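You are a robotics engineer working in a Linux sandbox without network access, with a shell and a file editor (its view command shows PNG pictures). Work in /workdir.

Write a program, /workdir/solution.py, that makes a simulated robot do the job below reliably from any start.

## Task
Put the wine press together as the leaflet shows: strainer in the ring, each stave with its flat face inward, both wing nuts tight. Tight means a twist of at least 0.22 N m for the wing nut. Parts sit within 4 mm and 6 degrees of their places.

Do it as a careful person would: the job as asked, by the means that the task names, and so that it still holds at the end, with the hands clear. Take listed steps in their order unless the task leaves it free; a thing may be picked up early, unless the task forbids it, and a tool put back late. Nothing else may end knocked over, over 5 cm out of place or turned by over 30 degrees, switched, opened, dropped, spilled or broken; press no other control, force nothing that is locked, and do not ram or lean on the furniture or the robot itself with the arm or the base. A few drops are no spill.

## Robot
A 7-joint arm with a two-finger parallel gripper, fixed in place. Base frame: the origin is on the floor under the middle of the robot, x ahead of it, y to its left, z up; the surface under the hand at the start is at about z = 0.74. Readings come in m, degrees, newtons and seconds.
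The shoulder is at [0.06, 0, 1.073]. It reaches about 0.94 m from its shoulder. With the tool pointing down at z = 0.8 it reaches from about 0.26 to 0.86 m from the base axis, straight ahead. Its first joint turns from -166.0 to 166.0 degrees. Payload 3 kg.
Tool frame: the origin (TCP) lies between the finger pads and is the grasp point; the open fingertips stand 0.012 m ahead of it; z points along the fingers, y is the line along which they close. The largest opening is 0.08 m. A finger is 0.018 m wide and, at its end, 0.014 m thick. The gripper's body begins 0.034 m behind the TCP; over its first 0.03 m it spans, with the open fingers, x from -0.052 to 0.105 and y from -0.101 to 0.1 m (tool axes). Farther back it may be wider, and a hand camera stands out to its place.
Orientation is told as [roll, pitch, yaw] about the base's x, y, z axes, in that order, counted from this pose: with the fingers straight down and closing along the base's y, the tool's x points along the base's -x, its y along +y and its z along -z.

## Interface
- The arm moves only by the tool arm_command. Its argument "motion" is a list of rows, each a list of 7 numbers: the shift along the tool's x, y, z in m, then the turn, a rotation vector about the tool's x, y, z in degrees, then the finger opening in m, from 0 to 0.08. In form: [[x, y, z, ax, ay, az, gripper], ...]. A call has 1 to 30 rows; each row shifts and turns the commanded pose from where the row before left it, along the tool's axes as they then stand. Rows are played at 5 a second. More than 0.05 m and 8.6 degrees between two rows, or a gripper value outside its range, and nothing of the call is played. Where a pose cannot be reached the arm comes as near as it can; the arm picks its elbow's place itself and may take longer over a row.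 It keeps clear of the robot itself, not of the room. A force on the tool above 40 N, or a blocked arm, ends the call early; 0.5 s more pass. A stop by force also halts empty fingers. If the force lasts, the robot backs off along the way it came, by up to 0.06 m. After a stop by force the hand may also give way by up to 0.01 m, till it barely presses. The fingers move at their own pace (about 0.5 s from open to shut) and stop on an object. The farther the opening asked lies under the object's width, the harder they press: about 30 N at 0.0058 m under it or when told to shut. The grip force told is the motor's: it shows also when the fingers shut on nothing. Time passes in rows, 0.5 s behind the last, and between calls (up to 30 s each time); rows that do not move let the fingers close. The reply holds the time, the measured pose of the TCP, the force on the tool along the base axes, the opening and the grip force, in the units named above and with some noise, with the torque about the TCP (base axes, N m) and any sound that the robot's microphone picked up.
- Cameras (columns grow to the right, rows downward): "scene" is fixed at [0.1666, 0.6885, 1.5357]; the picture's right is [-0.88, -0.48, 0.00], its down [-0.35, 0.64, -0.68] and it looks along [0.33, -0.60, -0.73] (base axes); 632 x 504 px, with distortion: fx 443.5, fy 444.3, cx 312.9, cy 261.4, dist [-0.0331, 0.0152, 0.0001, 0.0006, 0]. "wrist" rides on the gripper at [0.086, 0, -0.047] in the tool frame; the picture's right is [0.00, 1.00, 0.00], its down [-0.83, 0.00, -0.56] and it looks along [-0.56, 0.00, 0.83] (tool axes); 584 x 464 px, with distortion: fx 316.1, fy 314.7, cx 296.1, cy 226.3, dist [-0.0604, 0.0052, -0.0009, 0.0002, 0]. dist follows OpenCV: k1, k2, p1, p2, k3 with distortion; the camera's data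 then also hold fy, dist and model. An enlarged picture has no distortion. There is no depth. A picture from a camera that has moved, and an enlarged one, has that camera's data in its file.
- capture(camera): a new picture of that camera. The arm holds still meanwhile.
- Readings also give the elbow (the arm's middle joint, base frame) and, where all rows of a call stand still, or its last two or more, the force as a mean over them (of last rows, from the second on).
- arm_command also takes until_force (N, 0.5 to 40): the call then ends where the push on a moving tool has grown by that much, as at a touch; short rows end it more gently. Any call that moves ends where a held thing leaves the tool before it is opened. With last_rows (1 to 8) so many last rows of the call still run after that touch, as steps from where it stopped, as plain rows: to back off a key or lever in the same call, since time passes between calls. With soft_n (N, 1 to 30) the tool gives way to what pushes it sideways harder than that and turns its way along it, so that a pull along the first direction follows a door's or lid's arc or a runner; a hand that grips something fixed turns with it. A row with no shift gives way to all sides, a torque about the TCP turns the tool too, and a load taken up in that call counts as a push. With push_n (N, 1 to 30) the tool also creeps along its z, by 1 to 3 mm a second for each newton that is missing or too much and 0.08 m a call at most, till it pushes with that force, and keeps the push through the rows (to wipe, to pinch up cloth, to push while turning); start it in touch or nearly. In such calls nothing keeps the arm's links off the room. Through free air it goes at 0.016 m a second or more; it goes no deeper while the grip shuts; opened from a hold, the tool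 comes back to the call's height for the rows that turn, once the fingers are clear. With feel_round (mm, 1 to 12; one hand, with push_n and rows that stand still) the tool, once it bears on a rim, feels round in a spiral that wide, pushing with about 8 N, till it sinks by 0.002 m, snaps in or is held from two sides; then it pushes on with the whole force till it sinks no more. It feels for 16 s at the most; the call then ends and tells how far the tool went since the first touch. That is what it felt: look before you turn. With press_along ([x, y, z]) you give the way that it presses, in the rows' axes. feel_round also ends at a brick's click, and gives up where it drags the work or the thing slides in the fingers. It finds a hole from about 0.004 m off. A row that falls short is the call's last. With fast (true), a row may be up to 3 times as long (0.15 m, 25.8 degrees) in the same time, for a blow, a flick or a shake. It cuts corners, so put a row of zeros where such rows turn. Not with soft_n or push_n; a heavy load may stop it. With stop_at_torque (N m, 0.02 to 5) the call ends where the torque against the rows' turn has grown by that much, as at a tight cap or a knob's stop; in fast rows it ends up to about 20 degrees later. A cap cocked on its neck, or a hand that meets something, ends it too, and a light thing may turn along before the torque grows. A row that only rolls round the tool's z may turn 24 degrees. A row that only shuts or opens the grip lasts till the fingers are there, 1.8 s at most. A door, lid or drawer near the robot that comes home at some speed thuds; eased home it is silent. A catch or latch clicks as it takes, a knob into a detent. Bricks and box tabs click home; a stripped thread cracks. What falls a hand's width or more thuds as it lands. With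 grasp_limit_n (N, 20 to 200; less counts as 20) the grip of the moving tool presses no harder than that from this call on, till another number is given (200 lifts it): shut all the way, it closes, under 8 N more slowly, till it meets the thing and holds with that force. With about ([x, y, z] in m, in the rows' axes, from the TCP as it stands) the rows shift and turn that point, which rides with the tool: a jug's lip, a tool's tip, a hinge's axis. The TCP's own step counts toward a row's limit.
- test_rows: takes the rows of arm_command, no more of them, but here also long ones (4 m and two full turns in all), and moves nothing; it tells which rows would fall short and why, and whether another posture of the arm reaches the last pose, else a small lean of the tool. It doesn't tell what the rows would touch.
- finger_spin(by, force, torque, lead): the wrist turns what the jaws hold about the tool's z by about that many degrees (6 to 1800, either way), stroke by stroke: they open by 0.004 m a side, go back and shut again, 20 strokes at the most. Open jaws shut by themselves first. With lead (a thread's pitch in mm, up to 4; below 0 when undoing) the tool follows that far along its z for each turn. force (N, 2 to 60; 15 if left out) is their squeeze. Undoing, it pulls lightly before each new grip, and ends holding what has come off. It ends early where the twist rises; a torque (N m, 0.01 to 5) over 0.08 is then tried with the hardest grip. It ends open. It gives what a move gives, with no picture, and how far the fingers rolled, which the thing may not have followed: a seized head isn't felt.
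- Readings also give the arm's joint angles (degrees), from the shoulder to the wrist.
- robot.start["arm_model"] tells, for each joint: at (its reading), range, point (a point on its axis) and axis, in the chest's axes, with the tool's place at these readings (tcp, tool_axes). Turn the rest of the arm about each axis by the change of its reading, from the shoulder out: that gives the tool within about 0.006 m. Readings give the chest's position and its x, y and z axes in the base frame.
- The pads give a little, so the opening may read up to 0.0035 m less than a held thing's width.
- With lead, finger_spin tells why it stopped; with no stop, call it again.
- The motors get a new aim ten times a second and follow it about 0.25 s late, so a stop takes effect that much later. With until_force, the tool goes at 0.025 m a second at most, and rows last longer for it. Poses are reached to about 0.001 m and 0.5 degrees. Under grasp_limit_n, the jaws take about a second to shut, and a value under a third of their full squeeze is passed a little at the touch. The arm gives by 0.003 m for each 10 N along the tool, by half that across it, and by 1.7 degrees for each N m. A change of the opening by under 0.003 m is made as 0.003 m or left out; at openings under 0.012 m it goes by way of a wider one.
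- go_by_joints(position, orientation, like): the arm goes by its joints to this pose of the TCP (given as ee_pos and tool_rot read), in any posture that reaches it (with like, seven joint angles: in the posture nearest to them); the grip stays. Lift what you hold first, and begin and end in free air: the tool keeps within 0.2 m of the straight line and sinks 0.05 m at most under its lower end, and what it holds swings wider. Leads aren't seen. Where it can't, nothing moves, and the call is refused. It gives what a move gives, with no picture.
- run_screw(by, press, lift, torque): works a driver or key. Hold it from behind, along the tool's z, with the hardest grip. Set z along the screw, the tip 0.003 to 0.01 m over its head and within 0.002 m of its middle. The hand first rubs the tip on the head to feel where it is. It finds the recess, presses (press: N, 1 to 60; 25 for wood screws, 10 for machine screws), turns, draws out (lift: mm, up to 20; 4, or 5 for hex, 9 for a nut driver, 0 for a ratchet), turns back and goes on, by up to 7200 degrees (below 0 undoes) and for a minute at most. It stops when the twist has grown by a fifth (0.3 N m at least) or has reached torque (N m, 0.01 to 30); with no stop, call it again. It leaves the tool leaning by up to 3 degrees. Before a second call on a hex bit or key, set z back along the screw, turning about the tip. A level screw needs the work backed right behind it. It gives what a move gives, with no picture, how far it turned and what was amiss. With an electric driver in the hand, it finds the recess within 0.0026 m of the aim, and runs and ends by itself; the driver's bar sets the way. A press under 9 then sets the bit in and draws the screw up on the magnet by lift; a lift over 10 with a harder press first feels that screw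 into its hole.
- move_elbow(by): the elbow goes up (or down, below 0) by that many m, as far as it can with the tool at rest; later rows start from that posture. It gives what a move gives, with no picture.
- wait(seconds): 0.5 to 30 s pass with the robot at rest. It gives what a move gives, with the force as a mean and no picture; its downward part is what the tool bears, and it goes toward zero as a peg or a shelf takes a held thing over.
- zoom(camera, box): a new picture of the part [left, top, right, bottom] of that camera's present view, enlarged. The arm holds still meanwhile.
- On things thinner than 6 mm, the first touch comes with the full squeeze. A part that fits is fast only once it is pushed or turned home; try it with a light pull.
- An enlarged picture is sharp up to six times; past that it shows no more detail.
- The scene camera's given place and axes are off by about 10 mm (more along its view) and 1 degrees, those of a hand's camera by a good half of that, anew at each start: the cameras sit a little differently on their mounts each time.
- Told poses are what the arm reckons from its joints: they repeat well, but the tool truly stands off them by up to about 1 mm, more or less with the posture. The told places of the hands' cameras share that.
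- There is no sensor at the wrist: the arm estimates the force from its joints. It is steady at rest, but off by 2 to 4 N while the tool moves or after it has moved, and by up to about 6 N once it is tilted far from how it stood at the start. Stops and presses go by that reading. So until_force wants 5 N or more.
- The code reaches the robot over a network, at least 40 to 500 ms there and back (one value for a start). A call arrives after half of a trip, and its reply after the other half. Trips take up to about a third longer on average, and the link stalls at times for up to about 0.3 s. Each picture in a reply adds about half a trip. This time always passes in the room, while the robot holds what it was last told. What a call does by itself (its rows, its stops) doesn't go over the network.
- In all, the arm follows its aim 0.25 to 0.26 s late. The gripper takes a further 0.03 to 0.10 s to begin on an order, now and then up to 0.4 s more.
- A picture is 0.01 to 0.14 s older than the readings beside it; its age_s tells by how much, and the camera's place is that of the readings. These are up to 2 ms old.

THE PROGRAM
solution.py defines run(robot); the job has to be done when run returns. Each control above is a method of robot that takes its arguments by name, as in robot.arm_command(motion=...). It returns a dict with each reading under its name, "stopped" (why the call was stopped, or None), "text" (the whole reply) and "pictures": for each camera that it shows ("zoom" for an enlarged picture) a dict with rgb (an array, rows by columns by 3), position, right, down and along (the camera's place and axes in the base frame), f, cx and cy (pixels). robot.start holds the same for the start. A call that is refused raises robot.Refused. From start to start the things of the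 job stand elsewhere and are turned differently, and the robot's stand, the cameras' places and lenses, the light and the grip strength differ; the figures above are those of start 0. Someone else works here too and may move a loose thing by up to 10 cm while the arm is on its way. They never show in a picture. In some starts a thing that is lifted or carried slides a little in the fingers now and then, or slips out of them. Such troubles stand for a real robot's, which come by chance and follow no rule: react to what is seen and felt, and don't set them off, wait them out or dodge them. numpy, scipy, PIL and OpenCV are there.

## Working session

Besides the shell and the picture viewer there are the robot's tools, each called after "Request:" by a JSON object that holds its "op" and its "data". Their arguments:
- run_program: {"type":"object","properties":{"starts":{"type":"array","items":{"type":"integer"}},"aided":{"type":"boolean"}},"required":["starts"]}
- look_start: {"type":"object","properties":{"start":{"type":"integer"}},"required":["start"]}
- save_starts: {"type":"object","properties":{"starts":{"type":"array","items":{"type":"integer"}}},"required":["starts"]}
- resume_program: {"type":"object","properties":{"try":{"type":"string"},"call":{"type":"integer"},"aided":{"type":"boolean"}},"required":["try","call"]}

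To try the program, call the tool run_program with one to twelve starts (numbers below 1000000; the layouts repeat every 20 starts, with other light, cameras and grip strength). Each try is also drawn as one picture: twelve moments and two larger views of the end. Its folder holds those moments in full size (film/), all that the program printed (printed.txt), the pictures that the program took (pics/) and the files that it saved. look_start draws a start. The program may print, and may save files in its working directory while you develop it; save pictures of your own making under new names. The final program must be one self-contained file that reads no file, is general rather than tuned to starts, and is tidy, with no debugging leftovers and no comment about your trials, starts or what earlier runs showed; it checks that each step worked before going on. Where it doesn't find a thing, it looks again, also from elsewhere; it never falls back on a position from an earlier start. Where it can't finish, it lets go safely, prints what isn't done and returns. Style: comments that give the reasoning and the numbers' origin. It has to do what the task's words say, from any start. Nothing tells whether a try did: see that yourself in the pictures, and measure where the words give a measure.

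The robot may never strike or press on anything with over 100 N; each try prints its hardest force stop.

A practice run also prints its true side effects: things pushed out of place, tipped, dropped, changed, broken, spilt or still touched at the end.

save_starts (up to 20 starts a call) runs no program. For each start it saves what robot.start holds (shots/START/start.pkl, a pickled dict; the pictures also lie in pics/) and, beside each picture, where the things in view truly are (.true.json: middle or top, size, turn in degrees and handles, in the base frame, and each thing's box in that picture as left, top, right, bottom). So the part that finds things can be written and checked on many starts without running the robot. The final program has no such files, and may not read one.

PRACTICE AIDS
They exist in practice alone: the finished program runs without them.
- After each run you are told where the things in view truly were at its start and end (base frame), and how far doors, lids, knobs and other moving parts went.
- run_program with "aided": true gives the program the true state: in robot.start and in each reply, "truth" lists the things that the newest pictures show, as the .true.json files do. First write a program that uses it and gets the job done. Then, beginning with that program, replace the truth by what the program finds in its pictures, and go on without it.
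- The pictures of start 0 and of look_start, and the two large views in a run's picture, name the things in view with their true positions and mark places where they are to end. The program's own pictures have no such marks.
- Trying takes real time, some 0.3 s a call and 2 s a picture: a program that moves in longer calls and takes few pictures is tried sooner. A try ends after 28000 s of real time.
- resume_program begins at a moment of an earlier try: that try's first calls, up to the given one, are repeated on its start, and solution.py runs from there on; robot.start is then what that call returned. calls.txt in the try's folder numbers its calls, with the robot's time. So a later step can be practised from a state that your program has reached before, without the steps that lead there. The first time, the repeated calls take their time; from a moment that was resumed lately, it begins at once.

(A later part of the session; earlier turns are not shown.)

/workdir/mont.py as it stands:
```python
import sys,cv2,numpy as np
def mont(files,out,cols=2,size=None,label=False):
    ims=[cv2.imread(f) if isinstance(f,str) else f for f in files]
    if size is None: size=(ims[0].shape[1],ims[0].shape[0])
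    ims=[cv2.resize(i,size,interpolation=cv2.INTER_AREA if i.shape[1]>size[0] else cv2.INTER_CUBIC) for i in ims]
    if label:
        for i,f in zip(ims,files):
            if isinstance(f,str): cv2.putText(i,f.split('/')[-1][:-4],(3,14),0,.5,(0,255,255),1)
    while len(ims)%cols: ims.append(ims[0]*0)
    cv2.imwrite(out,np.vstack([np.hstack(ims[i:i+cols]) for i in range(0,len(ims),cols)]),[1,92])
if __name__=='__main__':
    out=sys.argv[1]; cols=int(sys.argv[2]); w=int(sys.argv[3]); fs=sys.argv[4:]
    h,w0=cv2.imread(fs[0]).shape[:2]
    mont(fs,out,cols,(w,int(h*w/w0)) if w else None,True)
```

```bash
cd /workdir && cat > dev/ends.py <<'EOF'
import sys,glob,cv2,numpy as np
sys.path.insert(0,'/workdir')
from mont import mont
run=sys.argv[1]; ims=[]
for d in sorted(glob.glob(f'runs/{run}_start*'),key=lambda s:int(s.split('start')[1])):
    f=sorted(glob.glob(d+'/film/*.png'))[-1]
    im=cv2.imread(f); a=im.astype(int)
    m=((a[...,2]-a[...,1]>60)&(a[...,2]-a[...,0]>60)).astype(np.uint8)
    m=cv2.dilate(m,np.ones((15,15),np.uint8))
    n,l,s,c=cv2.connectedComponentsWithStats(m); k=1+s[1:,4].argmax()
    x,y,w,h,_=s[k]; cx,cy=x+w//2,y+h//2; r=int(max(w,h)*0.8)
    p=cv2.copyMakeBorder(im,300,300,300,300,0)
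    crop=cv2.resize(p[cy+300-r-r//6:cy+300+r-r//6,cx+300-r:cx+300+r],(450,450),interpolation=cv2.INTER_CUBIC)
    cv2.putText(crop,d.split('_')[1],(3,16),0,.6,(0,255,255),2); ims.append(crop)
mont(ims,f'v/ends{run}.jpg',4)
EOF
python3 dev/ends.py 044; python3 -c "
import cv2;print(cv2.imread('runs/044_start64/film.png').shape, cv2.imread('runs/044_start64/film/11_1385s.png').shape)"; sed -n 1150,1336p runs/044_start66/calls.txt | awk '{print $1,$2,$4}' | tr '\n' ';' | cut -c1-5000
```

```text
(1000, 1280, 3) (400, 640, 3)
1150 2103.5 arm_command;1151 2104.0 zoom;1152 2105.9 arm_command;1153 2108.9 arm_command;1154 2110.8 arm_command;1155 2112.3 arm_command;1156 2114.0 arm_command;1157 2114.8 test_rows;1158 2121.9 arm_command;1159 2123.1 arm_command;1160 2124.8 arm_command;1161 2127.3 arm_command;1162 2129.5 arm_command;1163 2130.6 arm_command;1164 2131.4 test_rows;1165 2134.8 arm_command;1166 2136.4 arm_command;1167 2138.9 arm_command;1168 2140.8 arm_command;1169 2142.2 arm_command;1170 2142.8 test_rows;1171 2146.2 arm_command;1172 2147.7 arm_command;1173 2150.3 arm_command;1174 2152.2 arm_command;1175 2153.4 arm_command;1176 2154.1 test_rows;1177 2157.1 arm_command;1178 2158.9 arm_command;1179 2161.3 arm_command;1180 2163.4 arm_command;1181 2164.5 arm_command;1182 2165.3 test_rows;1183 2168.6 arm_command;1184 2170.2 arm_command;1185 2172.6 arm_command;1186 2174.5 arm_command;1187 2175.7 arm_command;1188 2176.4 test_rows;1189 2179.5 arm_command;1190 2181.1 arm_command;1191 2183.5 arm_command;1192 2187.1 go_by_joints;1193 2189.7 arm_command;1194 2190.9 arm_command;1195 2192.3 arm_command;1196 2192.8 zoom;1197 2195.7 capture;1198 2197.1 arm_command;1199 2204.2 arm_command;1200 2206.1 arm_command;1201 2208.3 arm_command;1202 2209.8 arm_command;1203 2210.3 zoom;1204 2213.8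 arm_command;1205 2215.2 arm_command;1206 2216.5 arm_command;1207 2218.1 arm_command;1208 2219.5 arm_command;1209 2221.2 arm_command;1210 2221.8 test_rows;1211 2227.0 arm_command;1212 2228.3 arm_command;1213 2229.7 arm_command;1214 2230.2 zoom;1215 2231.7 test_rows;1216 2233.1 arm_command;1217 2234.6 arm_command;1218 2235.0 zoom;1219 2238.2 test_rows;1220 2241.8 arm_command;1221 2243.0 arm_command;1222 2244.5 arm_command;1223 2245.0 capture;1224 2245.8 zoom;1225 2252.3 arm_command;1226 2254.8 arm_command;1227 2256.2 arm_command;1228 2256.7 zoom;1229 2258.5 arm_command;1230 2261.6 arm_command;1231 2263.6 arm_command;1232 2265.0 arm_command;1233 2266.8 arm_command;1234 2267.5 test_rows;1235 2271.9 arm_command;1236 2273.3 arm_command;1237 2273.8 zoom;1238 2276.5 capture;1239 2277.3 zoom;1240 2278.1 zoom;1241 2279.6 arm_command;1242 2283.8 arm_command;1243 2285.1 arm_command;1244 2285.6 zoom;1245 2288.0 zoom;1246 2288.8 zoom;1247 2290.4 arm_command;1248 2292.3 arm_command;1249 2293.7 arm_command;1250 2295.1 arm_command;1251 2298.1 arm_command;1252 2299.5 arm_command;1253 2301.5 arm_command;1254 2302.9 arm_command;1255 2304.1 arm_command;1256 2305.3 arm_command;1257 2306.7 arm_command;1258 2308.6 arm_command;1259 2309.1 test_rows;1260 2313.6 arm_command;1261 2314.8 arm_command;1262 2316.2 arm_command;1263 2316.7 zoom;1264 2317.5 zoom;1265 2320.9 test_rows;1266 2325.2 arm_command;1267 2327.1 arm_command;1268 2329.9 arm_command;1269 2332.4 arm_command;1270 2342.5 arm_command;1271 2352.6 arm_command;1272 2357.9 arm_command;1273 2359.2 arm_command;1274 2359.8 test_rows;1275 2364.2 arm_command;1276 2365.6 arm_command;1277 2366.9 arm_command;1278 2367.5 zoom;1279 2368.3 zoom;1280 2371.9 test_rows;1281 2376.1 arm_command;1282 2379.0 arm_command;1283 2381.4 arm_command;1284 2391.6 arm_command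;1285 2394.7 arm_command;1286 2396.3 arm_command;1287 2397.0 test_rows;1288 2401.4 arm_command;1289 2402.6 arm_command;1290 2404.1 arm_command;1291 2404.6 zoom;1292 2405.5 zoom;1293 2408.0 test_rows;1294 2414.8 arm_command;1295 2416.9 arm_command;1296 2419.4 arm_command;1297 2421.6 arm_command;1298 2422.8 arm_command;1299 2424.2 arm_command;1300 2425.7 arm_command;1301 2428.5 arm_command;1302 2430.0 arm_command;1303 2431.4 arm_command;1304 2432.8 arm_command;1305 2434.1 arm_command;1306 2435.7 arm_command;1307 2437.4 arm_command;1308 2437.9 test_rows;1309 2444.8 arm_command;1310 2446.4 arm_command;1311 2447.7 arm_command;1312 2448.4 zoom;1313 2449.2 zoom;1314 2451.5 test_rows;1315 2458.4 arm_command;1316 2460.4 arm_command;1317 2463.4 arm_command;1318 2465.8 arm_command;1319 2467.0 arm_command;1320 2468.5 arm_command;1321 2469.9 arm_command;1322 2472.7 arm_command;1323 2474.1 arm_command;1324 2475.5 arm_command;1325 2476.9 arm_command;1326 2478.4 arm_command;1327 2479.9 arm_command;1328 2481.7 arm_command;1329 2483.2 arm_command;1330 2484.8 arm_command;1331 2487.7 arm_command;
```

View /workdir/v/ends044.jpg

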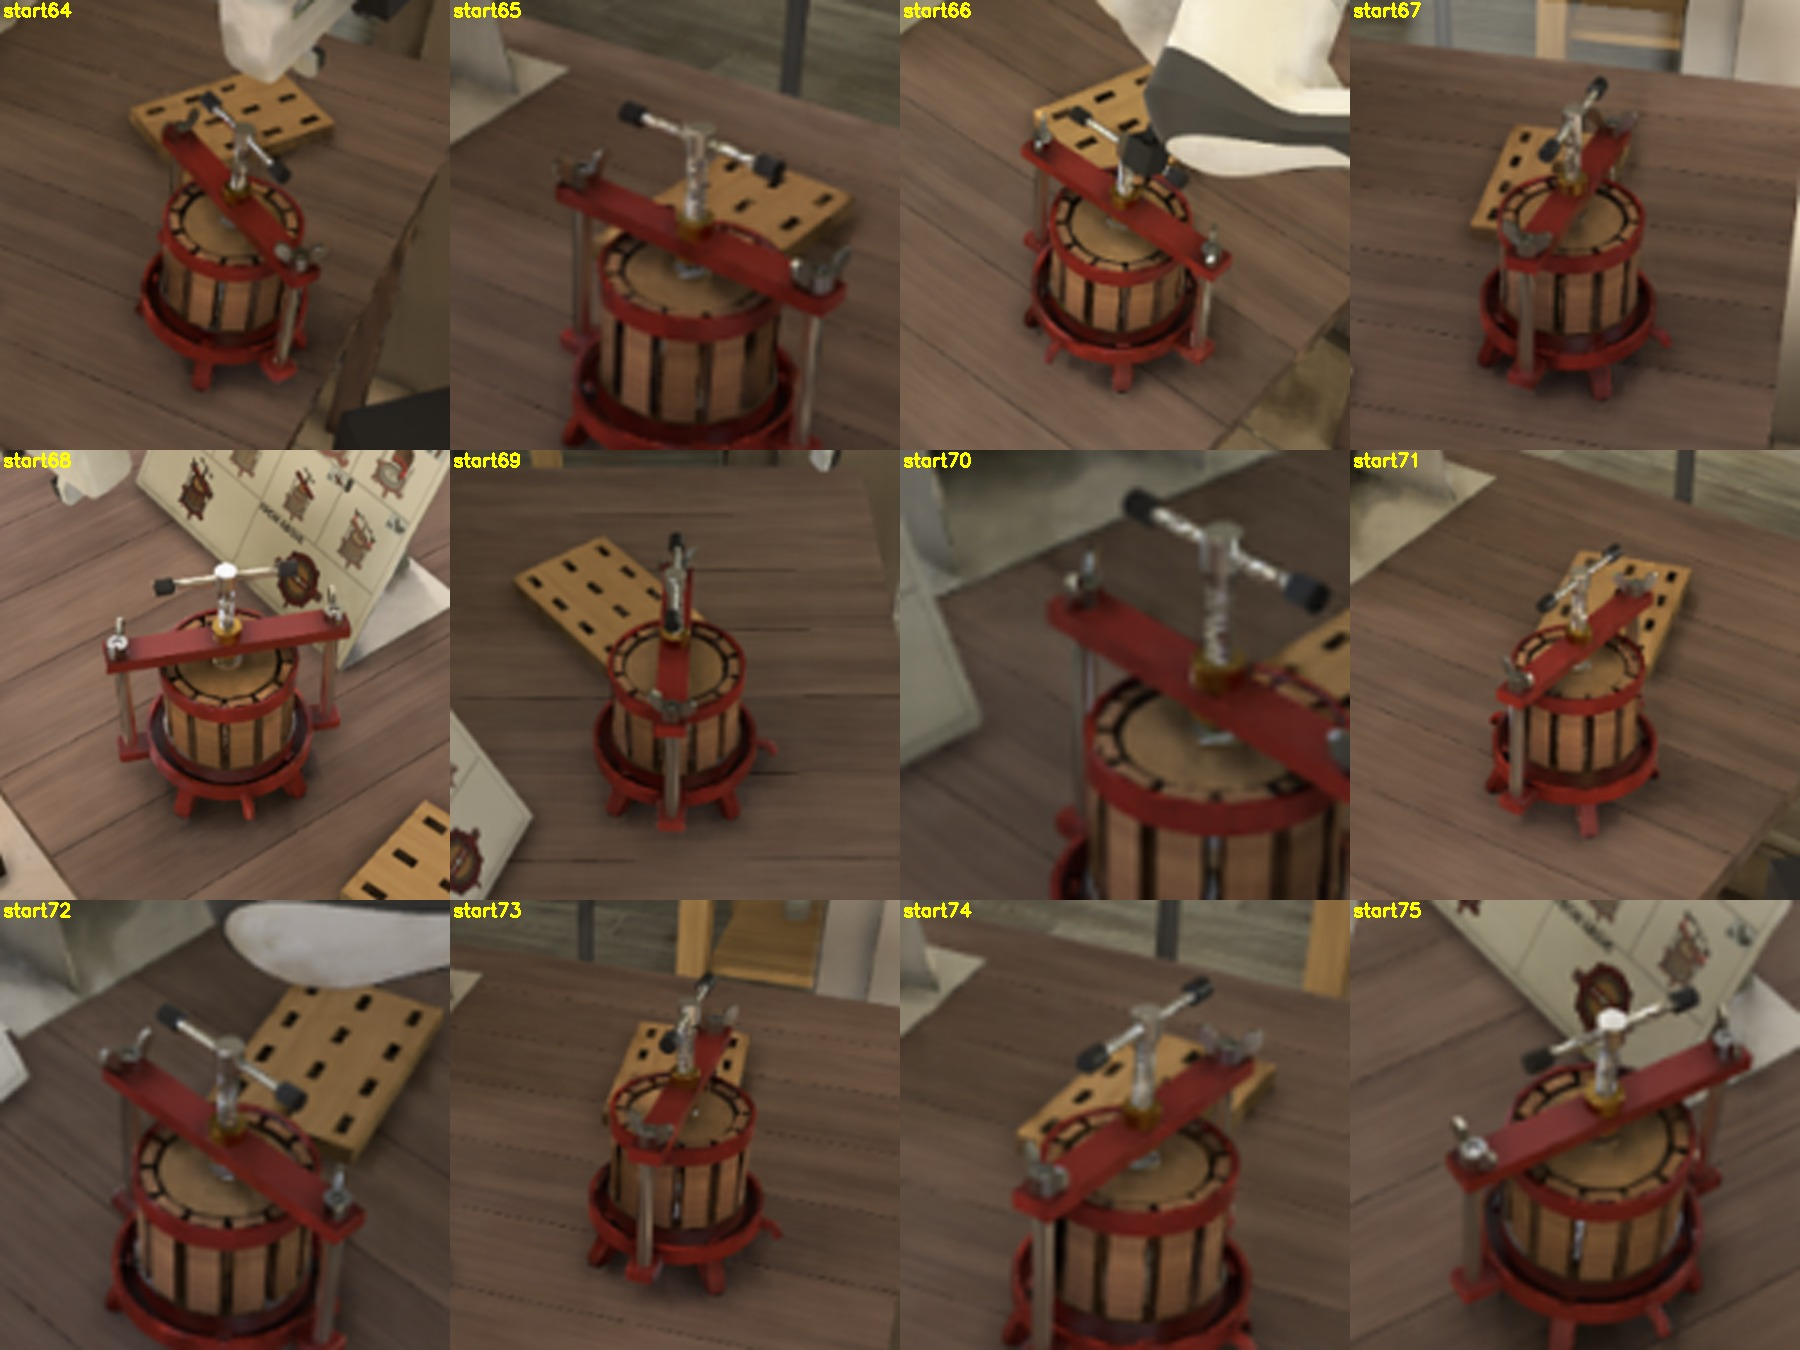

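View /workdir/runs/044_start66/film.png

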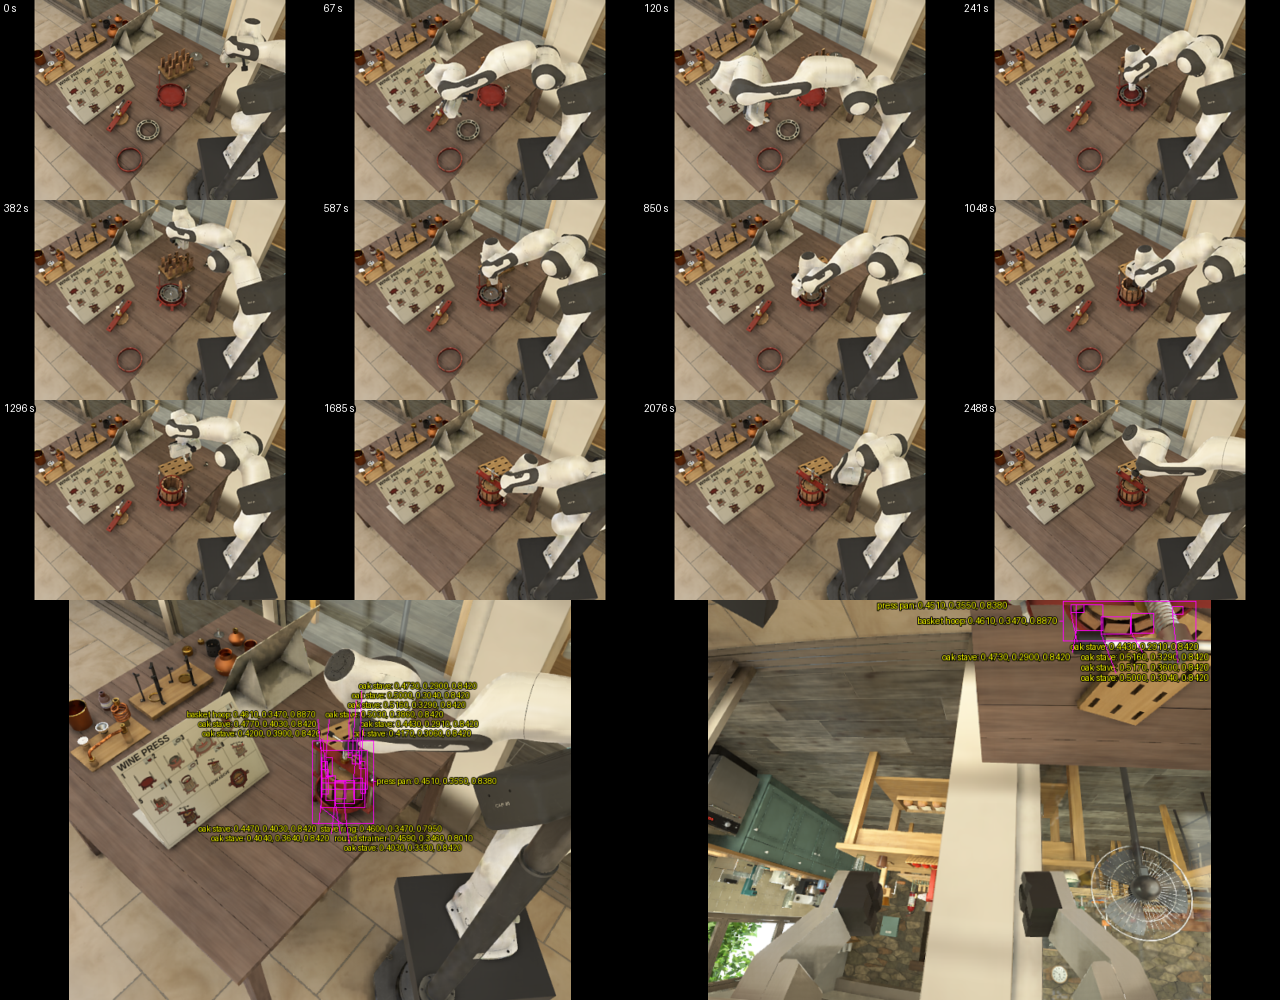

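```bash
cd /workdir && cat src/c_arm.py
```

```text
# ------------------------------------------------------------------------------ arm

class Trouble(Exception):
    """A step did not work out."""


class Stuck(Trouble):
    """There is no way to do a step as things lie."""


ROW_SHIFT, ROW_TURN = 0.045, 8.0   # a little under what a row may do
# A stop at 40 N acts 0.3 s late, and the arm gives by 0.3 mm a newton.  So at 0.04 m a second even
# something unforeseen is met with 80 N at the most.
ROW_SINK = 0.008
SHOULDER = np.array([0.06, 0.0, 1.073])
WRIST, WRIST_OFFSET = 0.207, 0.088   # of the last joint: behind the TCP, and off the forearm's end
UPPER_ARM, FOREARM = 0.3266, 0.3928   # from joint to joint
FOREARM_KINK = 12.1   # between that line and the axis about which the forearm rolls
STRETCH = 0.215, 0.714   # from the shoulder to the forearm's end, with the elbow folded and straight
# With z along that axis and y along the wrist's hinge, round which the forearm reaches on its left.
FOREARM_SHAPES = [Tube(0, 0.053, -0.055, 0.13, pose=SIDEWAYS),
                  Prism([(0, -0.13), (0, -0.045), (-0.24, 0.055), (-0.3, 0.055), (-0.3, -0.06)], -0.05, 0.05,
                        pose=turn(y=-90))]
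LANDING = 0.003   # the arm ignores the last millimetre of an aim, unless a longer row leads there


def between(A, B, share):
    T = A @ turn(*(share * as_step(inv(A) @ B)[3:]))
    T[:3, 3] = at(A) + share * (at(B) - at(A))
    return T


def line(A, B, pace=ROW_SHIFT):
    """Poses from A to B, one for each row."""
    d = as_step(inv(A) @ B)
    n = int(np.ceil(max(norm(d[:3]) / pace, norm(d[3:]) / ROW_TURN, 1)))
    return [between(A, B, (i + 1) / n) for i in range(n)]


def polar(T):
    """Bearing, radius and height of a tool pose from the shoulder, then its yaw and its lean as
    counted from that bearing.  The last joint allows yaws from -119 to 209 degrees."""
    d, ahead, back = at(T) - SHOULDER, -T[:3, 0], -T[:3, 2]
    way = bearing(d)
    yaw = bearing(ahead - (back + UP) * ahead[2] / max(1 + back[2], 1e-9))   # with the lean taken out
    lean = np.degrees(np.arccos(np.clip(back[2], -1, 1))) * heading(bearing(back) + 90 - way)
    return np.array([way, np.hypot(d[0], d[1]), d[2], wrap(yaw - way - 45) + 45, lean[0], lean[1]])


def from_polar(p):
    return level(SHOULDER, p[0]) @ shift(p[1], 0, p[2]) @ turn(p[4], p[5]) @ turn(z=p[3]) @ turn(y=180)


def arc(A, B):
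    """Poses from A to B round the robot's base, which is the way the joints like to go."""
    a, b = polar(A), polar(B)
    for n in itertools.count(1):
        poses = [from_polar(a + (b - a) * i / n) for i in range(n + 1)]
        if all(len(line(*pair)) == 1 for pair in zip(poses, poses[1:])):
            return poses[1:]


def posture(tool):
    """With the whole arm in one plane: its stretch, the bend of the wrist and the turn of the last joint."""
    x, y, z = (at(tool) - SHOULDER) @ tool[:3, :3]
    end = np.array([z - WRIST, np.hypot(x, y) - WRIST_OFFSET])
    length = norm(end)
    cosine = (length ** 2 + FOREARM ** 2 - UPPER_ARM ** 2) / (2 * length * FOREARM)
    bend = bearing(end) - np.degrees(np.arccos(np.clip(cosine, -1, 1))) - FOREARM_KINK
    return length, bend, wrap(bearing([-x, y]) + 45) - 45


def forearm(tool):
    """The forearm as a body, in that same posture."""
    outward = bearing((at(tool) - SHOULDER) @ tool[:3, :3])
    return place(FOREARM_SHAPES, tool @ turn(z=outward) @ shift(-WRIST_OFFSET, 0, -WRIST) @ turn(y=posture(tool)[1]))


def strain(tool):
    """A cost for leaning and for coming near the ends of the arm's range; beyond them it is infinite.
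    The wrist bends back to -33 degrees, but the elbow swings out before that."""
    (length, bend, spin), (*_, yaw, lean_x, lean_y) = posture(tool), polar(tool)
    slack = min((length - STRETCH[0]) / 0.06, (STRETCH[1] - length) / 0.03, (bend + 18) / 25,
                (165 - abs(yaw - 45)) / 25, (170 - abs(spin + 45)) / 25)
    return 10 * max(0, 1 - slack) ** 2 + 0.1 * np.hypot(lean_x, lean_y) if slack > 0 else np.inf


def turning(A, B):
    """About how many degrees the tool turns on the way from A to B."""
    return norm((polar(A) - polar(B))[3:])


def raised(tool, height):
    """The pose at another height, drawn toward the shoulder where the arm would not reach it."""
    tool = shift(z=height - tool[2, 3]) @ tool
    while posture(tool)[0] > STRETCH[1]:
        tool = shift(*-0.002 * heading(polar(tool)[0])) @ tool
    return tool


def drawn_in(tool, radius):
    """The pose with the same turn and height, no farther out than a radius."""
    way, out, *_ = polar(tool)
    return shift(*min(0, radius - out) * heading(way)) @ tool


class Arm:
    """Moves the tool by poses of the base frame, and takes wrist pictures."""

    def __init__(self, robot):
        self.robot = robot
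        self.bias = np.zeros(3)          # from the told tool to the frame of the wrist pictures
        self.correction = np.zeros(6)
        self.opening = 0.08
        self.note(robot.start)
        self.aim = self.pose             # the commanded pose, which the rows count from
        self.mount = inv(self.pose) @ Picture(robot.start["pictures"]["wrist"]).told
        self.lens = Picture(robot.start["pictures"]["wrist"])

    def note(self, reply):
        self.reply = reply
        self.pose = shift(*(np.array(reply["ee_pos"]) + self.bias))
        self.pose[:3, :3] = Rotation.from_euler("xyz", reply["tool_rot"], degrees=True).as_matrix()
        self.pose = self.pose @ turn(y=180)
        self.width = reply["gripper_width"]
        self.force = np.array(reply["contact_force"])

    def rows(self, poses):
        return [[*map(float, as_step(inv(A) @ B)), float(self.opening)] for A, B in zip([self.aim, *poses], poses)]

    def play(self, poses, **options):
        """Go through the poses; False if the call was stopped on the way."""
        for first in range(0, len(poses), 30):
            part = poses[first:first + 30]
            self.note(self.robot.arm_command(motion=self.rows(part), **options))
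            # The arm gives by up to 0.4 mm a newton; what is more than that was out of reach.
            miss = as_step(inv(part[-1]) @ self.pose)
            if self.reply["stopped"] or norm(miss[:3]) > 0.008 + 0.0004 * norm(self.force) or norm(miss[3:]) > 3:
                self.aim = self.pose
                return False
            self.aim = part[-1]
        return True

    def reaches(self, poses):
        few = poses[::-1][::1 + len(poses) // 30][::-1]
        try:
            return "would fall short" not in self.robot.test_rows(motion=self.rows(few))
        except self.robot.Refused:
            return False

    def follow(self, poses, must=True):
        """Go through free air.  False if that is out of reach, unless it must not be."""
        poses = [self.aim, *poses]
        last = norm(at(poses[-1]) - at(poses[-2]))
        if last > 2 * LANDING:
            poses.insert(-1, between(poses[-2], poses[-1], 1 - LANDING / last))
        arrived = self.play(poses[1:])
        if not arrived and (must or self.reply["stopped"]):
            raise Trouble(f"the arm did not get to its aim ({self.reply['stopped'] or 'out of reach'})")
        # Rounding in the rows adds up, and a load makes the arm sag; half of what is seen
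        # of both is taken into the aim, the other half being noise.
        self.aim = between(self.aim, self.pose, 0.5)
        return arrived

    def go(self, *poses, pace=ROW_SHIFT):
        self.follow([p for A, B in zip([self.aim, *poses], poses) for p in line(A, B, pace)])

    def feel(self, pose, force=6.0):
        """Go slowly toward a pose; True if the tool met something on the way.  The force reading
        wanders by a few newtons, so a touch counts only if it comes again at once."""
        while True:
            start = at(self.aim)
            way = line(self.aim, pose, LANDING if norm(at(pose) - start) < 0.03 else 0.005)
            if self.play(way, until_force=force):
                return False
            if norm(at(pose) - start) - norm(at(pose) - at(self.pose)) < 0.0012:
                return True

    def grip(self, opening, limit=200):
        self.opening = opening
        self.play([self.aim], grasp_limit_n=limit)
        # A thing that shifts between the closing fingers ends the call early.
        any(self.play([self.aim, self.aim]) for _ in range(3))

    def rest(self):
        """Let the arm settle: a picture may be older than the readings by a seventh of a second."""
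        self.play([self.aim, self.aim])

    def is_twisted(self):
        """The arm picks its elbow's place itself, and in time it wanders to the side, toward the
        things on the table and the ends of the joints."""
        joints, wrist = self.reply["joint angles"], apply(self.pose, [0, 0, -WRIST]) - SHOULDER
        sideways = (np.array(self.reply["elbow"]) - SHOULDER) @ heading(bearing(wrist) + 90)
        return abs(sideways) > 0.1 or max(abs(joints[0] - bearing(wrist)), abs(joints[2])) > 45

    def untwist(self, goal):
        """Go to a pose by the joints, with the elbow up.  The tool may sink by 0.05 m on the way."""
        way, _, _, yaw, *_ = polar(goal)
        orientation = Rotation.from_matrix((goal @ turn(y=180))[:3, :3]).as_euler("xyz", degrees=True)
        self.note(self.robot.go_by_joints(position=(at(goal) - self.bias).tolist(), orientation=orientation.tolist(),
                                          like=[float(way), 0, 0, 110, 0, 70, float(-yaw)]))
        self.aim = self.pose

    def match_frames(self, pictures):
        """The told places of tool and camera differ by the mount, which turns with the tool, and
        by a millimetre or so that does not.  Pictures at several turns tell the two apart."""
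        turns = np.vstack([np.c_[np.eye(3), picture.tool[:3, :3]] for picture in pictures])
        gaps = np.concatenate([at(picture.told) - at(picture.tool) for picture in pictures])
        bias, self.mount[:3, 3] = np.split(np.linalg.lstsq(turns, gaps)[0], 2)
        self.bias = self.bias + bias
        self.pose, self.aim = shift(*bias) @ self.pose, shift(*bias) @ self.aim

    def view(self, target, yaw, pitch, height, sight=(0, 0, 1)):
        """The tool pose at some height that has a point on a line of sight, given in the camera's axes."""
        eye = hand_down([0, 0, height], yaw, pitch) @ self.mount
        ray = eye[:3, :3] @ sight
        seen = at(eye) + ray * (target[2] - eye[2, 3]) / min(ray[2], -0.1)
        return hand_down(target - seen + UP * height, yaw, pitch)

    def picture(self, points=None):
        """A wrist picture, enlarged so that it just shows the points."""
        if points is None:
            data = self.robot.capture(camera="wrist")["pictures"]["wrist"]
        else:
            self.lens.told = self.pose @ self.mount
            self.lens.correct(self.correction)
            pixels, size = self.lens.project(points).clip(0, self.lens.size), self.lens.size
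            # Past six times an enlargement shows no more detail.
            half = size / 2 * np.clip((np.ptp(pixels, axis=0) / size).max(), 1 / 6, 0.98)
            middle = np.clip((pixels.min(0) + pixels.max(0)) / 2, half, size - half)
            data = self.robot.zoom(camera="wrist", box=[int(v) for v in (*(middle - half), *(middle + half))])
            data = data["pictures"]["zoom"]
        picture = Picture(data, self.correction)
        picture.tool = self.pose
        picture.screen = place(hand_shapes(self.width)[:4], self.pose)
        return picture
```

```bash
cd /workdir && cat src/d_bench.py
```

```text
# ------------------------------------------------------------- what is on the table

class Part:
    """A thing and where it is believed to be.  rests are the ways in which it can lie on the
    table, each with the height of the section that shows best from above.  Within the radius
    blind, that section may be covered by something else."""

    def __init__(self, name, shapes, colour=None, period=0, rests=(), blind=0.0):
        self.name, self.shapes, self.colour, self.round = name, shapes, colour, shapes in (HOOP, STRAINER, STUD)
        self.points = surface(shapes)
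        self.middle = (self.points.min(0) + self.points.max(0)) / 2
        self.size = norm(self.points - self.middle).max()
        cover = place([Tube(0, blind, 0, 1)], STANDING)
        self.rests = [(rest, Stencil(place(shapes, rest), height, colour, period, cover)) for rest, height in rests]
        self.pose = None
        self.carrier = None   # the part that it sits in
        self.lost = False     # it fell, and its pose is only a guess
        self.askew = False    # it may lie anyhow, so that it had to be measured from several sides
        self.attempts = 0     # at mounting it

    def body(self):
        return place(self.shapes, self.pose)

    def cloud(self):
        return apply(self.pose, self.points)

    def centre(self):
        return apply(self.pose, self.middle)

    def root(self):
        return self.carrier.root() if self.carrier else self


def copies(part, count):
    return [copy.copy(part) for _ in range(count)]


def bodies(parts):
    return [item for part in parts for item in part.body()]


def resting(shapes, pose):
    """A pose with the same turn in which a part lies on the plane z = 0, with its middle over the origin."""
    points = surface(shapes)
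    middle = apply(pose, (points.min(0) + points.max(0)) / 2)
    return shift(-middle[0], -middle[1], -apply(pose, points)[:, 2].min()) @ pose


STANDING = np.eye(4)
# A nut lies on its hub with the wings in the air, or is tipped onto them, or stands.
NUT_RESTS = [(resting(NUT, turn(x=90)), HUB_RADIUS), (resting(NUT, turn(x=118)), 0.007), (STANDING, 0.0115)]
NUT_ROCK = 18   # on its hub it can roll so far to either side, until a wing touches
STAVE_RESTS = [(resting(STAVE, turn(x=roll) @ turn(y=90)), 0.006) for roll in (0, 180, 90, -90)]

# How far a thing may be off when a fit begins: a shift and a turn in level axes.
UNKNOWN = [0.004, 0.004, 0.004, 0.7, 0.7, 3]   # before the camera is calibrated
ROUGH = [0.004, 0.004, 0.0007, 0, 0, 4]   # after a stencil's match
NEAR = [0.0015, 0.0015, 0.0007, 0, 0, 1.5]   # when it has been measured before
SURE = 0.45   # agreement; a true fit gives 0.6 to 1, and a model laid on bare table 0.1 to 0.25


class Bench:
    """Finds and measures the things on the table, and keeps the hand clear of them."""

    def __init__(self, arm):
        self.arm = arm
        self.calibrated = False
        self.table = 0.74   # as the task tells it; the calibration measures it
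        self.tallest = STUD_TOP   # of all that has stood on it
        self.tint = None    # the table's chroma
        self.spots = []     # the points from which all of the table can be seen
        self.top = None     # the table's top, as a body
        self.fixtures = []  # a body: the leaflet's stands, and walls beside the table
        self.pan = Part("pan", PAN, "red", 180, [(STANDING, PAN_FLOOR - 0.001)], blind=RING_OUT)
        self.ring = Part("ring", RING, "grey", 0, [(STANDING, RING_HEIGHT - 0.001)])
        self.strainer = Part("strainer", STRAINER, "grey", 0, [(STANDING, 0.003)])
        self.rack = Part("rack", RACK, "wood", 180, [(STANDING, RACK_TOP - 0.001)])
        self.hoop = Part("hoop", HOOP, "red", 0, [(STANDING, HOOP_HEIGHT / 2)])
        self.crossbar = Part("crossbar", CROSSBAR, "red", 180, [(STANDING, BAR_TOP - 0.001)], blind=0.02)
        self.nuts = copies(Part("wing nut", NUT, "grey", 360, NUT_RESTS), 2)
        self.staves = copies(Part("stave", STAVE, "wood", 180, STAVE_RESTS), 12)
        self.studs = copies(Part("stud", STUD), 2)
        self.loose = [self.pan, self.rack, self.crossbar, self.hoop, self.ring, self.strainer, *self.nuts]
        self.held, self.grasp = None, None   # the part in the fingers, and its pose in the tool
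        self.setbacks = 0   # in the present step

    def known(self, *but):
        if self.held:
            self.held.pose = self.arm.pose @ self.grasp
        return [part for part in self.loose + self.staves + self.studs if part.pose is not None and part not in but]

    def family(self, part):
        """A part and all that sits in it."""
        return [part] + [member for other in self.known() if other.carrier is part for member in self.family(other)]

    def put(self, part, pose):
        """Believe a part to be elsewhere, with all that sits in it."""
        for member in self.family(part)[1:]:
            member.pose = pose @ inv(part.pose) @ member.pose
        part.pose = pose

    # -- clearance

    def leeway(self, points):
        return distance(points, self.fixtures).min()

    def room(self, points, *but):
        """The least distance from points to the known things, up to 15 mm."""
        least = min(0.015, self.leeway(points))
        for part in self.known(self.held, *but):
            if part.lost:
                continue
            near = points[norm(points - part.centre()) < part.size + max(least, 0)]
            if len(near):
                least = min(least, distance(near, part.body()).min())
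        return least

    def outline(self, tool):
        """Points all over the hand and its load."""
        points = hand_points(self.arm.opening if self.held is None else round(self.arm.width, 3))
        if self.held:
            points = np.vstack([points, apply(self.grasp, self.held.points)])
        return apply(tool, points)

    def ceiling(self):
        """Above this height nothing is in the way, wherever someone may have pushed it."""
        for part in self.known(self.held):
            self.tallest = max(self.tallest, 0 if part.lost else part.cloud()[:, 2].max() - self.table)
        return self.table + self.tallest + 0.015

    def hang(self, tool):
        """How far the hand and its load reach down under the TCP."""
        return tool[2, 3] - self.outline(tool)[:, 2].min()

    def aloft(self, tool):
        """The pose over another in which the hand and its load are above the ceiling."""
        return raised(tool, max(tool[2, 3], self.ceiling() + self.hang(tool)))

    def descend(self, tool, force=6.0):
        """Go straight to a pose, plainly while there is room and then by feel; True at a touch."""
        def roomy(pose):
            points = self.outline(pose)
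            return points[:, 2].min() > self.table + 0.012 and self.room(points) > 0.008

        way = line(self.arm.aim, tool, 0.007)
        free = list(itertools.takewhile(roomy, way))
        if len(free) == len(way):
            self.arm.go(tool, pace=ROW_SINK)
            return False
        if len(free) > 3:
            self.arm.go(free[-2], pace=ROW_SINK)
        return self.arm.feel(tool, force)

    def route(self, start, end):
        """Poses round the base, by way of the table's near part where the fixtures are in the way."""
        for radius in (np.inf, 0.6, 0.5, 0.4):
            A, B = drawn_in(start, radius), drawn_in(end, radius)
            way = arc(start, end) if radius == np.inf else line(start, A) + arc(A, B) + line(B, end)
            least = min(0.005, self.leeway(self.outline(start)), self.leeway(self.outline(end))) - 0.002
            if all(self.leeway(self.outline(pose)) > least for pose in way):
                return way
        raise Stuck("there is no clear way for the hand")

    def travel(self, goal):
        """Up, round the base above all the parts, and down to a pose."""
        arm = self.arm
        safe = self.ceiling() + max(map(self.hang, [arm.aim, *arc(arm.aim, goal)]))
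        start, end = (raised(pose, max(pose[2, 3], safe)) for pose in (arm.aim, goal))
        # A row of rest at the corner keeps the lagging arm from cutting it.
        rise = line(arm.aim, start) + [start] if start[2, 3] > arm.aim[2, 3] + 0.002 else []
        if not arm.follow(rise + self.route(start, end), must=False) or arm.is_twisted():
            # By its joints the arm swings wide, so that is done higher up and well inside the table.
            plumb = [from_polar(polar(pose) * [1, 1, 1, 1, 0, 0]) for pose in (arm.aim, end)]
            high = max(arm.aim[2, 3], safe + 0.05, self.ceiling() + self.hang(plumb[0]) + 0.05)
            A, B = (drawn_in(raised(pose, high), 0.55) for pose in plumb)
            arm.follow(line(arm.aim, raised(arm.aim, high)), must=False)
            if arm.pose[2, 3] < safe - 0.01:
                raise Trouble("the arm cannot rise")
            arm.follow(arc(arm.aim, A), must=False)
            arm.untwist(B)
            arm.follow(arc(arm.aim, end))
        if end[2, 3] > goal[2, 3] + 0.002 and self.descend(goal):
            raise Trouble("the hand met something on its way down")

    def crowding(self, tool, opening, but):
        """A cost for coming near things; it is infinite if the hand has under 1.5 mm.  The forearm's
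        place is less sure, since the elbow wanders, so it is kept 4 cm from the press where possible."""
        points = apply(tool, hand_points(opening))
        room = self.room(points, *but)
        if room < 0.0015 or points[:, 2].min() < self.table + 0.001:
            return np.inf
        press = [part for part in self.known(self.held)
                 if part in (self.pan, self.hoop, self.crossbar) or part.carrier in self.studs]
        gap = min([0.04] + [distance(part.cloud()[::3], forearm(tool)).min() for part in press])
        if gap < 0.003:
            return np.inf
        return 10 * (1 - room / 0.015) ** 2 + 30 * (1 - gap / 0.04) ** 2 + 100 * max(0, 0.05 - self.leeway(points))

    def choose(self, options, *but):
        """The cheapest of some (cost, opening, legs, ...) that is all in reach and clear.  A leg is a
        list of tool poses: the hand enters it from above, goes through it in lines, and leaves it upward."""
        options, ratings, random = list(options), {}, np.random.default_rng(self.setbacks)

        def rate(measure, tool, *more):
            key = (tool.round(4) + 0.0).tobytes(), measure, more
            if key not in ratings:
                ratings[key] = measure(tool, *more)
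            return ratings[key]

        def detour(tool):
            """After a setback chance has a say, so that the next attempt is not just the same."""
            return 0.03 * turning(self.arm.aim, tool) + 3 * self.setbacks * random.random()

        def is_clear(leg, opening):
            stops = [self.aloft(leg[0]), *leg, self.aloft(leg[-1])]
            return strain(stops[0]) < np.inf and all(rate(self.crowding, pose, opening, but) < np.inf
                                                     for pair in zip(stops, stops[1:]) for pose in line(*pair, 0.01))

        # Clearance takes long to work out, so it is added only to the options that lead so far.
        queue = [(cost + sum(rate(strain, pose) for leg in legs for pose in leg) + rate(detour, legs[0][0]), 0, i)
                 for i, (cost, _, legs, *_) in enumerate(options)]
        heapq.heapify(queue)
        asked = 0
        while queue and queue[0][0] < np.inf and asked < 30:
            total, done, i = heapq.heappop(queue)
            _, opening, legs, *_ = options[i]
            poses = [pose for leg in legs for pose in leg]
            if done < len(poses):
                heapq.heappush(queue, (total + rate(self.crowding, poses[-1 - done], opening, but), done + 1, i))
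            elif all(is_clear(leg, opening) for leg in legs):
                if self.arm.reaches([p for pair in zip([self.arm.aim, *poses], poses) for p in arc(*pair)]):
                    return options[i]
                asked += 1
        raise Stuck("no pose of the hand is both in reach and clear")

    # -- looking

    def free_sight(self):
        """The line of sight, in the camera's axes, round which the held part hides least."""
        def hidden_share(sight):
            cone = sight + np.vstack([r * heading(np.arange(0, 360, 30)) for r in (0.1, 0.2, 0.3)])
            eye = self.arm.mount
            return hidden(apply(eye, 0.5 * cone), at(eye), place(self.held.shapes, self.grasp)).mean()

        sights = np.array([(0, 0, 1), (0, -0.42, 1), (0.55, -0.25, 1), (-0.55, -0.25, 1)])
        return min(sights, key=hidden_share) if self.held else sights[0]

    def look_at(self, point, yaw=None, pitch=34, height=0.0):
        """Bring a point into plain view, from as low as is safe."""
        options, sight = [], self.free_sight()
        for tilt in (pitch, pitch - 15, pitch - 30, pitch + 15):
            low = self.ceiling() + self.hang(hand_down([0, 0, 0], 0, tilt))
            for turned in range(-180, 180, 30):
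                way = turned + (bearing(point - SHOULDER) if yaw is None else yaw)
                cost = 0.5 * abs(tilt - pitch) + (0 if yaw is None else 0.5 * abs(turned))
                options.append((cost, self.arm.opening, [[self.arm.view(point, way, tilt, max(low, height), sight)]]))
        self.travel(self.choose(options)[2][0][0])
        self.arm.rest()

    def picture_of(self, part, margin=0.008, *poses):
        """An enlarged picture of a part, which would also show it in some other poses."""
        self.known()
        points = np.vstack([apply(pose, part.points[::3]) for pose in (part.pose, *poses)])
        return self.arm.picture(np.vstack([points + margin * d for d in (*np.eye(3), *-np.eye(3))]))

    def fitted(self, part, pose, spread, *pictures, frame=None):
        """(agreement, pose) for a part near some pose."""
        frame = level(apply(pose, part.middle), yaw_of(pose)) if frame is None else frame
        others = bodies(other for other in self.known(*self.family(part)) if not other.lost)
        others += moved(bodies(self.family(part)[1:]), pose @ inv(part.pose)) if part.pose is not None else []
        motion, share = fit(pictures, place(part.shapes, pose), frame, np.multiply(spread, [1] * 5 + [not part.round]),
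                            others)
        return share, motion @ pose

    def measure(self, part, spread):
        """Fit a part to a picture; it is moved only if the picture bears it out."""
        share, pose = self.fitted(part, part.pose, spread, self.picture_of(part, 0.005 + 2 * max(spread[:3])))
        if share > SURE:
            self.put(part, pose)
        return share > SURE

    def guesses(self, part, picture, centre, radius):
        """(score, pose) for what looks like a part in a picture and lies clear of the other parts.
        The leaflet is left out, since the parts are drawn on it."""
        picture = copy.copy(picture)
        picture.screen = picture.screen + self.fixtures + (self.held.body() if self.held else [])
        others = [other for other in self.known(*self.family(part)) if other is not self.held and not other.lost]
        twins = [other for other in others if other.shapes is part.shapes]
        larger = [other for other in others if other.size > part.size and other is not self.rack]
        rack, found = bodies(other for other in others if other is self.rack), []
        for rest, stencil in part.rests:
            for score, spot in stencil.matches(picture, self.tint, centre, radius):
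                if (score > 0.25 and all(norm((at(spot) - twin.centre())[:2]) > 0.012 for twin in twins)
                        and all(norm((at(spot) - other.centre())[:2]) > 0.4 * other.size for other in larger)):
                    on_rack = distance(at(spot) + 0.01 * UP, rack) < 0
                    found.append((score, shift(z=RACK_TOP * on_rack) @ spot @ rest))
        return sorted(found, key=lambda guess: -guess[0])

    def recognise(self, part):
        """(agreement, pose, picture) for a part in view that is up to 3 cm from where it is believed to be.
        Until the camera is calibrated, it may also seem higher or lower than it is by as much."""
        spread, radius, lifts = (ROUGH, 0.03, [0]) if self.calibrated else (UNKNOWN, 0.045, np.arange(-3, 4) / 100)
        picture, trials = self.picture_of(part, 0.03), []
        centres = [np.r_[part.centre()[:2], self.table + lift] for lift in lifts]
        for guess in [part.pose] + [T for centre in centres for _, T in self.guesses(part, picture, centre, radius)]:
            if part is self.pan:
                guess = self.with_spout(guess, picture)
            elif part is self.rack:
                guess = min(guess, guess @ turn(z=180), key=lambda T: abs(wrap(yaw_of(T) - yaw_of(part.pose))))
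            trials.append(self.fitted(part, guess, self.play_of(part, guess, spread), picture))
        if part is self.ring:   # the stencil does not tell where the slots are
            _, best = max(trials, key=by_merit)
            trials += [self.fitted(part, best @ turn(z=yaw), self.play_of(part, best, spread), picture)
                       for yaw in range(-15, 15, 5)]
        return *max(trials, key=by_merit), picture

    def identify(self, part, pose):
        """Look closely where a part seems to be; True if it is there."""
        self.put(part, pose)
        self.fill_rack()
        self.look_at(part.centre())
        share, pose, _ = self.recognise(part)
        if share > SURE:
            self.put(part, pose)
            part.lost = False
        return share > SURE

    def play_of(self, part, pose, spread):
        """A lying nut can rock on its hub, a stave has play in its hole, and what has fallen onto
        something else may lie aslant."""
        if part.lost and apply(pose, part.points)[:, 2].min() > self.table + 0.01:
            return np.add(spread, [0, 0, 0.004, 4, 4, 0])
        if part.shapes is NUT:
            return np.add(spread, [0, 0, -0.0004, 2, 7, 2] if lean_of(pose) > 45 else [0, 0, -0.0004, 0, 0, 4])
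        return np.add(spread, [0, 0, 0, 1, 1, 0]) if part.shapes is STAVE else spread

    def with_spout(self, pose, picture):
        """Of the pan's two ways round, the one that has red paint where the spout belongs."""
        def paint(way):
            patch = apply(way, SPOUT + np.stack(np.meshgrid([-0.004, 0, 0.004], [-0.01, -0.005, 0], [0]), -1)[:, :, 0])
            return material("red", chroma(picture.sample(picture.project(patch))) - self.tint).mean()
        return max(pose, pose @ turn(z=180), key=paint)

    def overview(self, spot):
        """A wide picture from half a metre over a point of the table."""
        self.look_at(spot, bearing(spot - SHOULDER), height=self.table + 0.42)
        return self.arm.picture()

    def find(self, part):
        """Measure a part, or what it sits in: where it was, else round there, else anywhere on the table."""
        part = part.root()
        before = part.pose
        if before is not None and self.identify(part, before):
            return
        spots = self.spots
        if before is not None:
            near = np.r_[part.centre()[:2], self.table]
            spots = [near] + sorted(spots, key=lambda spot: norm(spot - near))
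        for spot in spots:
            for _, pose in self.guesses(part, self.overview(spot), spot, 0.42)[:3]:
                if part is self.rack and before is not None and abs(wrap(yaw_of(pose) - yaw_of(before))) > 90:
                    pose = pose @ turn(z=180)   # the rack is alike both ways round, but its staves are not
                if distance(at(pose), self.top) < 0 and self.identify(part, pose):
                    return
        if before is not None:
            self.put(part, before)
        raise Trouble(f"the {part.name} is nowhere to be seen")

    def review(self):
        """Check the tall things in view before the hand goes down among them.  False if one was not
        where it had been, and the arm has gone to look for it."""
        picture = self.arm.picture()
        for part in (self.pan, self.rack, self.crossbar):
            if part in self.known(self.held) and part.carrier is None and not part.lost:
                points = part.cloud()[::5]
                covered = hidden(points, picture.eye, picture.screen + bodies(self.known(*self.family(part))))
                in_view = np.mean(picture.inside(picture.project(points), 10) & ~covered) > 0.75
                if in_view and self.fitted(part, part.pose, NEAR, picture)[0] < SURE:
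                    before = part.pose
                    self.find(part)
                    if norm(part.cloud() - apply(before, part.points)).max() > 0.004:
                        return False
        return True

    # -- first steps

    def survey(self):
        """Look over the table and note where the parts seem to be.  The fixed camera is too coarse
        for them, but it is aimed at the work place."""
        scene = Picture(self.arm.robot.start["pictures"]["scene"])
        middle = bearing(apply(scene.pose, [0, 0, (self.table - scene.eye[2]) / scene.pose[2, 2]]) - SHOULDER)
        # A picture spans 70 degrees of the arm's round, so that the first three overlap by half and
        # reach to the table's sides.  The others give a second look.
        self.spots = [np.r_[(SHOULDER + radius * heading(np.clip(middle + side, -150, 150)))[:2], self.table]
                      for side, radius in ((-36, 0.54), (0, 0.54), (36, 0.54), (18, 0.62), (-18, 0.62))]
        views = [(self.overview(spot), spot) for spot in self.spots[:3]]
        flats = [flat_view(picture, spot, 0.15, 0.01) for picture, spot in views]
        self.tint = np.median(np.vstack([chroma(colours[seen]) for colours, seen, _ in flats]), 0)
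        self.map_table(views, middle)
        self.map_stands([picture for picture, _ in views])
        for part in self.known():
            part.pose = None
        for part in self.loose:
            found = [guess for picture, spot in views for guess in self.guesses(part, picture, spot, 0.42)[:1]]
            part.pose = max(found, key=by_merit, default=(0, None))[1]
        self.fill_rack()

    def map_table(self, views, ahead):
        """Find the table's edges.  What stands beside it is not known, so the hand may pass its sides
        by 6 cm at most."""
        bare = []
        for picture, spot in views:
            colours, seen, points = flat_view(picture, spot, 0.6, 0.008)
            # The floor can be of the table's hue, but it is much lighter.
            light = colours.mean(-1) - np.median(colours[seen & (norm(points - spot) < 0.2)].mean(-1))
            like = seen & (norm(chroma(colours) - self.tint) < 0.07) & (light < 0.4)
            _, labels, stats, _ = cv2.connectedComponentsWithStats(
                cv2.morphologyEx(like.astype(np.uint8), cv2.MORPH_OPEN, np.ones((3, 3))))
            bare.append(points[labels == 1 + stats[1:, cv2.CC_STAT_AREA].argmax()])
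        bare = np.vstack(bare)

        def edge(way):
            """How suddenly, and how far along a bearing, the bare wood begins."""
            counts, depths = np.histogram(bare @ heading(way), np.arange(-1.5, 1.5, 0.02))
            rises = counts[2:] - counts[:-2]
            return rises.max(), depths[1 + rises.argmax()]

        yaw = max(ahead + np.arange(-45, 46), key=lambda way: edge(way)[0])
        frame, near = level(UP * self.table, yaw), edge(yaw)[1]
        local = apply(inv(frame), bare)
        (_, right, _), (far, left, _) = np.percentile(local[local[:, 0] > near], [0.2, 99.8], axis=0)
        self.top = place([box(near, far, right, left, -1, 1)], frame)
        self.fixtures = place([box(-2, 2, left + 0.06, 3, -1, 2), box(-2, 2, -3, right - 0.06, -1, 2)], frame)

    def map_stands(self, pictures):
        """Find the leaflet's stands by the straight edge of card at their feet.  They face the robot's
        side of the table, or have their backs to it."""
        ahead = yaw_of(self.top[0][1])
        back = np.r_[(SHOULDER + 0.8 * heading(ahead))[:2], self.table]
        self.look_at(back, ahead, 5, self.table + 0.42)
        askew, feet = turn(z=ahead - 35), []
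        stencil = Stencil(place(STAND_FOOT, askew), 0.005, "grey", 70, place(BEHIND_FOOT, askew), 0.005)
        found = [(score, pose @ askew, picture) for picture in [*pictures, self.arm.picture()]
                 for score, pose in stencil.matches(picture, self.tint, back, 0.6, 4) if score > 0.45]
        for _, foot, picture in sorted(found, key=lambda match: -match[0]):
            before = apply(foot, [[-0.03, y, 0] for y in (-0.15, 0, 0.15)])
            if distance(before, self.top).max() < 0.03 and all(norm(at(foot) - other) > 0.35 for other in feet):
                colours, seen, points = flat_view(picture, at(foot), 0.25, 0.005)
                colours = colours[seen & (distance(points, place(STAND_FOOT, foot @ shift(0.03, 0, -0.005))) < 0)]
                printed = np.sum(chroma(colours)[:, 0] > self.tint[0] + 0.1) > 40   # its drawings are red and brown
                self.fixtures += place(STANDS[printed], foot)
                feet.append(at(foot))

    def calibrate(self):
        """The camera sits some millimetres off its told place.  The ring has sharp edges, and seen
        from all sides it has to be in one place, which tells that error and the table's height."""
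        self.find(self.ring)
        pictures, poses = [], []
        for yaw, pitch in ((-80, -5), (0, 45), (20, -10), (95, 0), (180, 0)):
            self.look_at(self.ring.centre(), bearing(self.ring.centre() - SHOULDER) + yaw, pitch)
            share, pose, picture = self.recognise(self.ring)
            turned = yaw_of(pose) - yaw_of(self.ring.pose)
            if share > SURE and abs(wrap(turned, 30)) < 3:   # the slots agree, and are counted from the same one
                pictures.append(picture)
                poses.append(pose @ turn(z=wrap(turned, 30) - turned))
        if len(pictures) < 4:
            raise Trouble("the ring was not to be seen from enough sides")
        correction, pose, wander = solve_camera(pictures, RING, poses, self.table)
        if wander > 0.002:   # the arm's reckoning is good to about half of that
            raise Trouble("the ring did not stay where it was")
        self.arm.correction, self.table, self.calibrated = correction, pose[2, 3], True
        self.arm.match_frames(pictures)

    def fill_rack(self):
        for stave, hole in zip(self.staves, RACK_HOLES):
            if self.rack.pose is not None and stave.pose is None:
                stave.pose, stave.carrier = self.rack.pose @ hole, self.rack

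    def count_staves(self):
        """Find the rack, and see from the side which way the staves in it face."""
        self.find(self.rack)
        ways = [yaw_of(self.rack.pose) + side for side in (90, -90)]
        self.look_at(self.rack.centre() + UP * 0.06,
                     min(ways, key=lambda way: abs(wrap(way - bearing(self.rack.centre() - SHOULDER) - 20))), 10)
        picture = self.picture_of(self.rack, 0.06)
        leads = np.array([self.lead_of_other_face(stave, picture) for stave in self.staves])
        for stave, lead in zip(self.staves, leads):
            if lead + leads.mean() > 0:   # where one is hard to make out, its fellows speak for it
                stave.pose = stave.pose @ turn(z=180)

    def lead_of_other_face(self, stave, picture):
        """How much better a stave fits a picture when it is turned about."""
        spread = [0.0007, 0.0007, 0.0005, 0.7, 0.7, 1]
        this, other = (self.fitted(stave, stave.pose @ turn(z=yaw), spread, picture)[0] for yaw in (0, 180))
        return other - this
```

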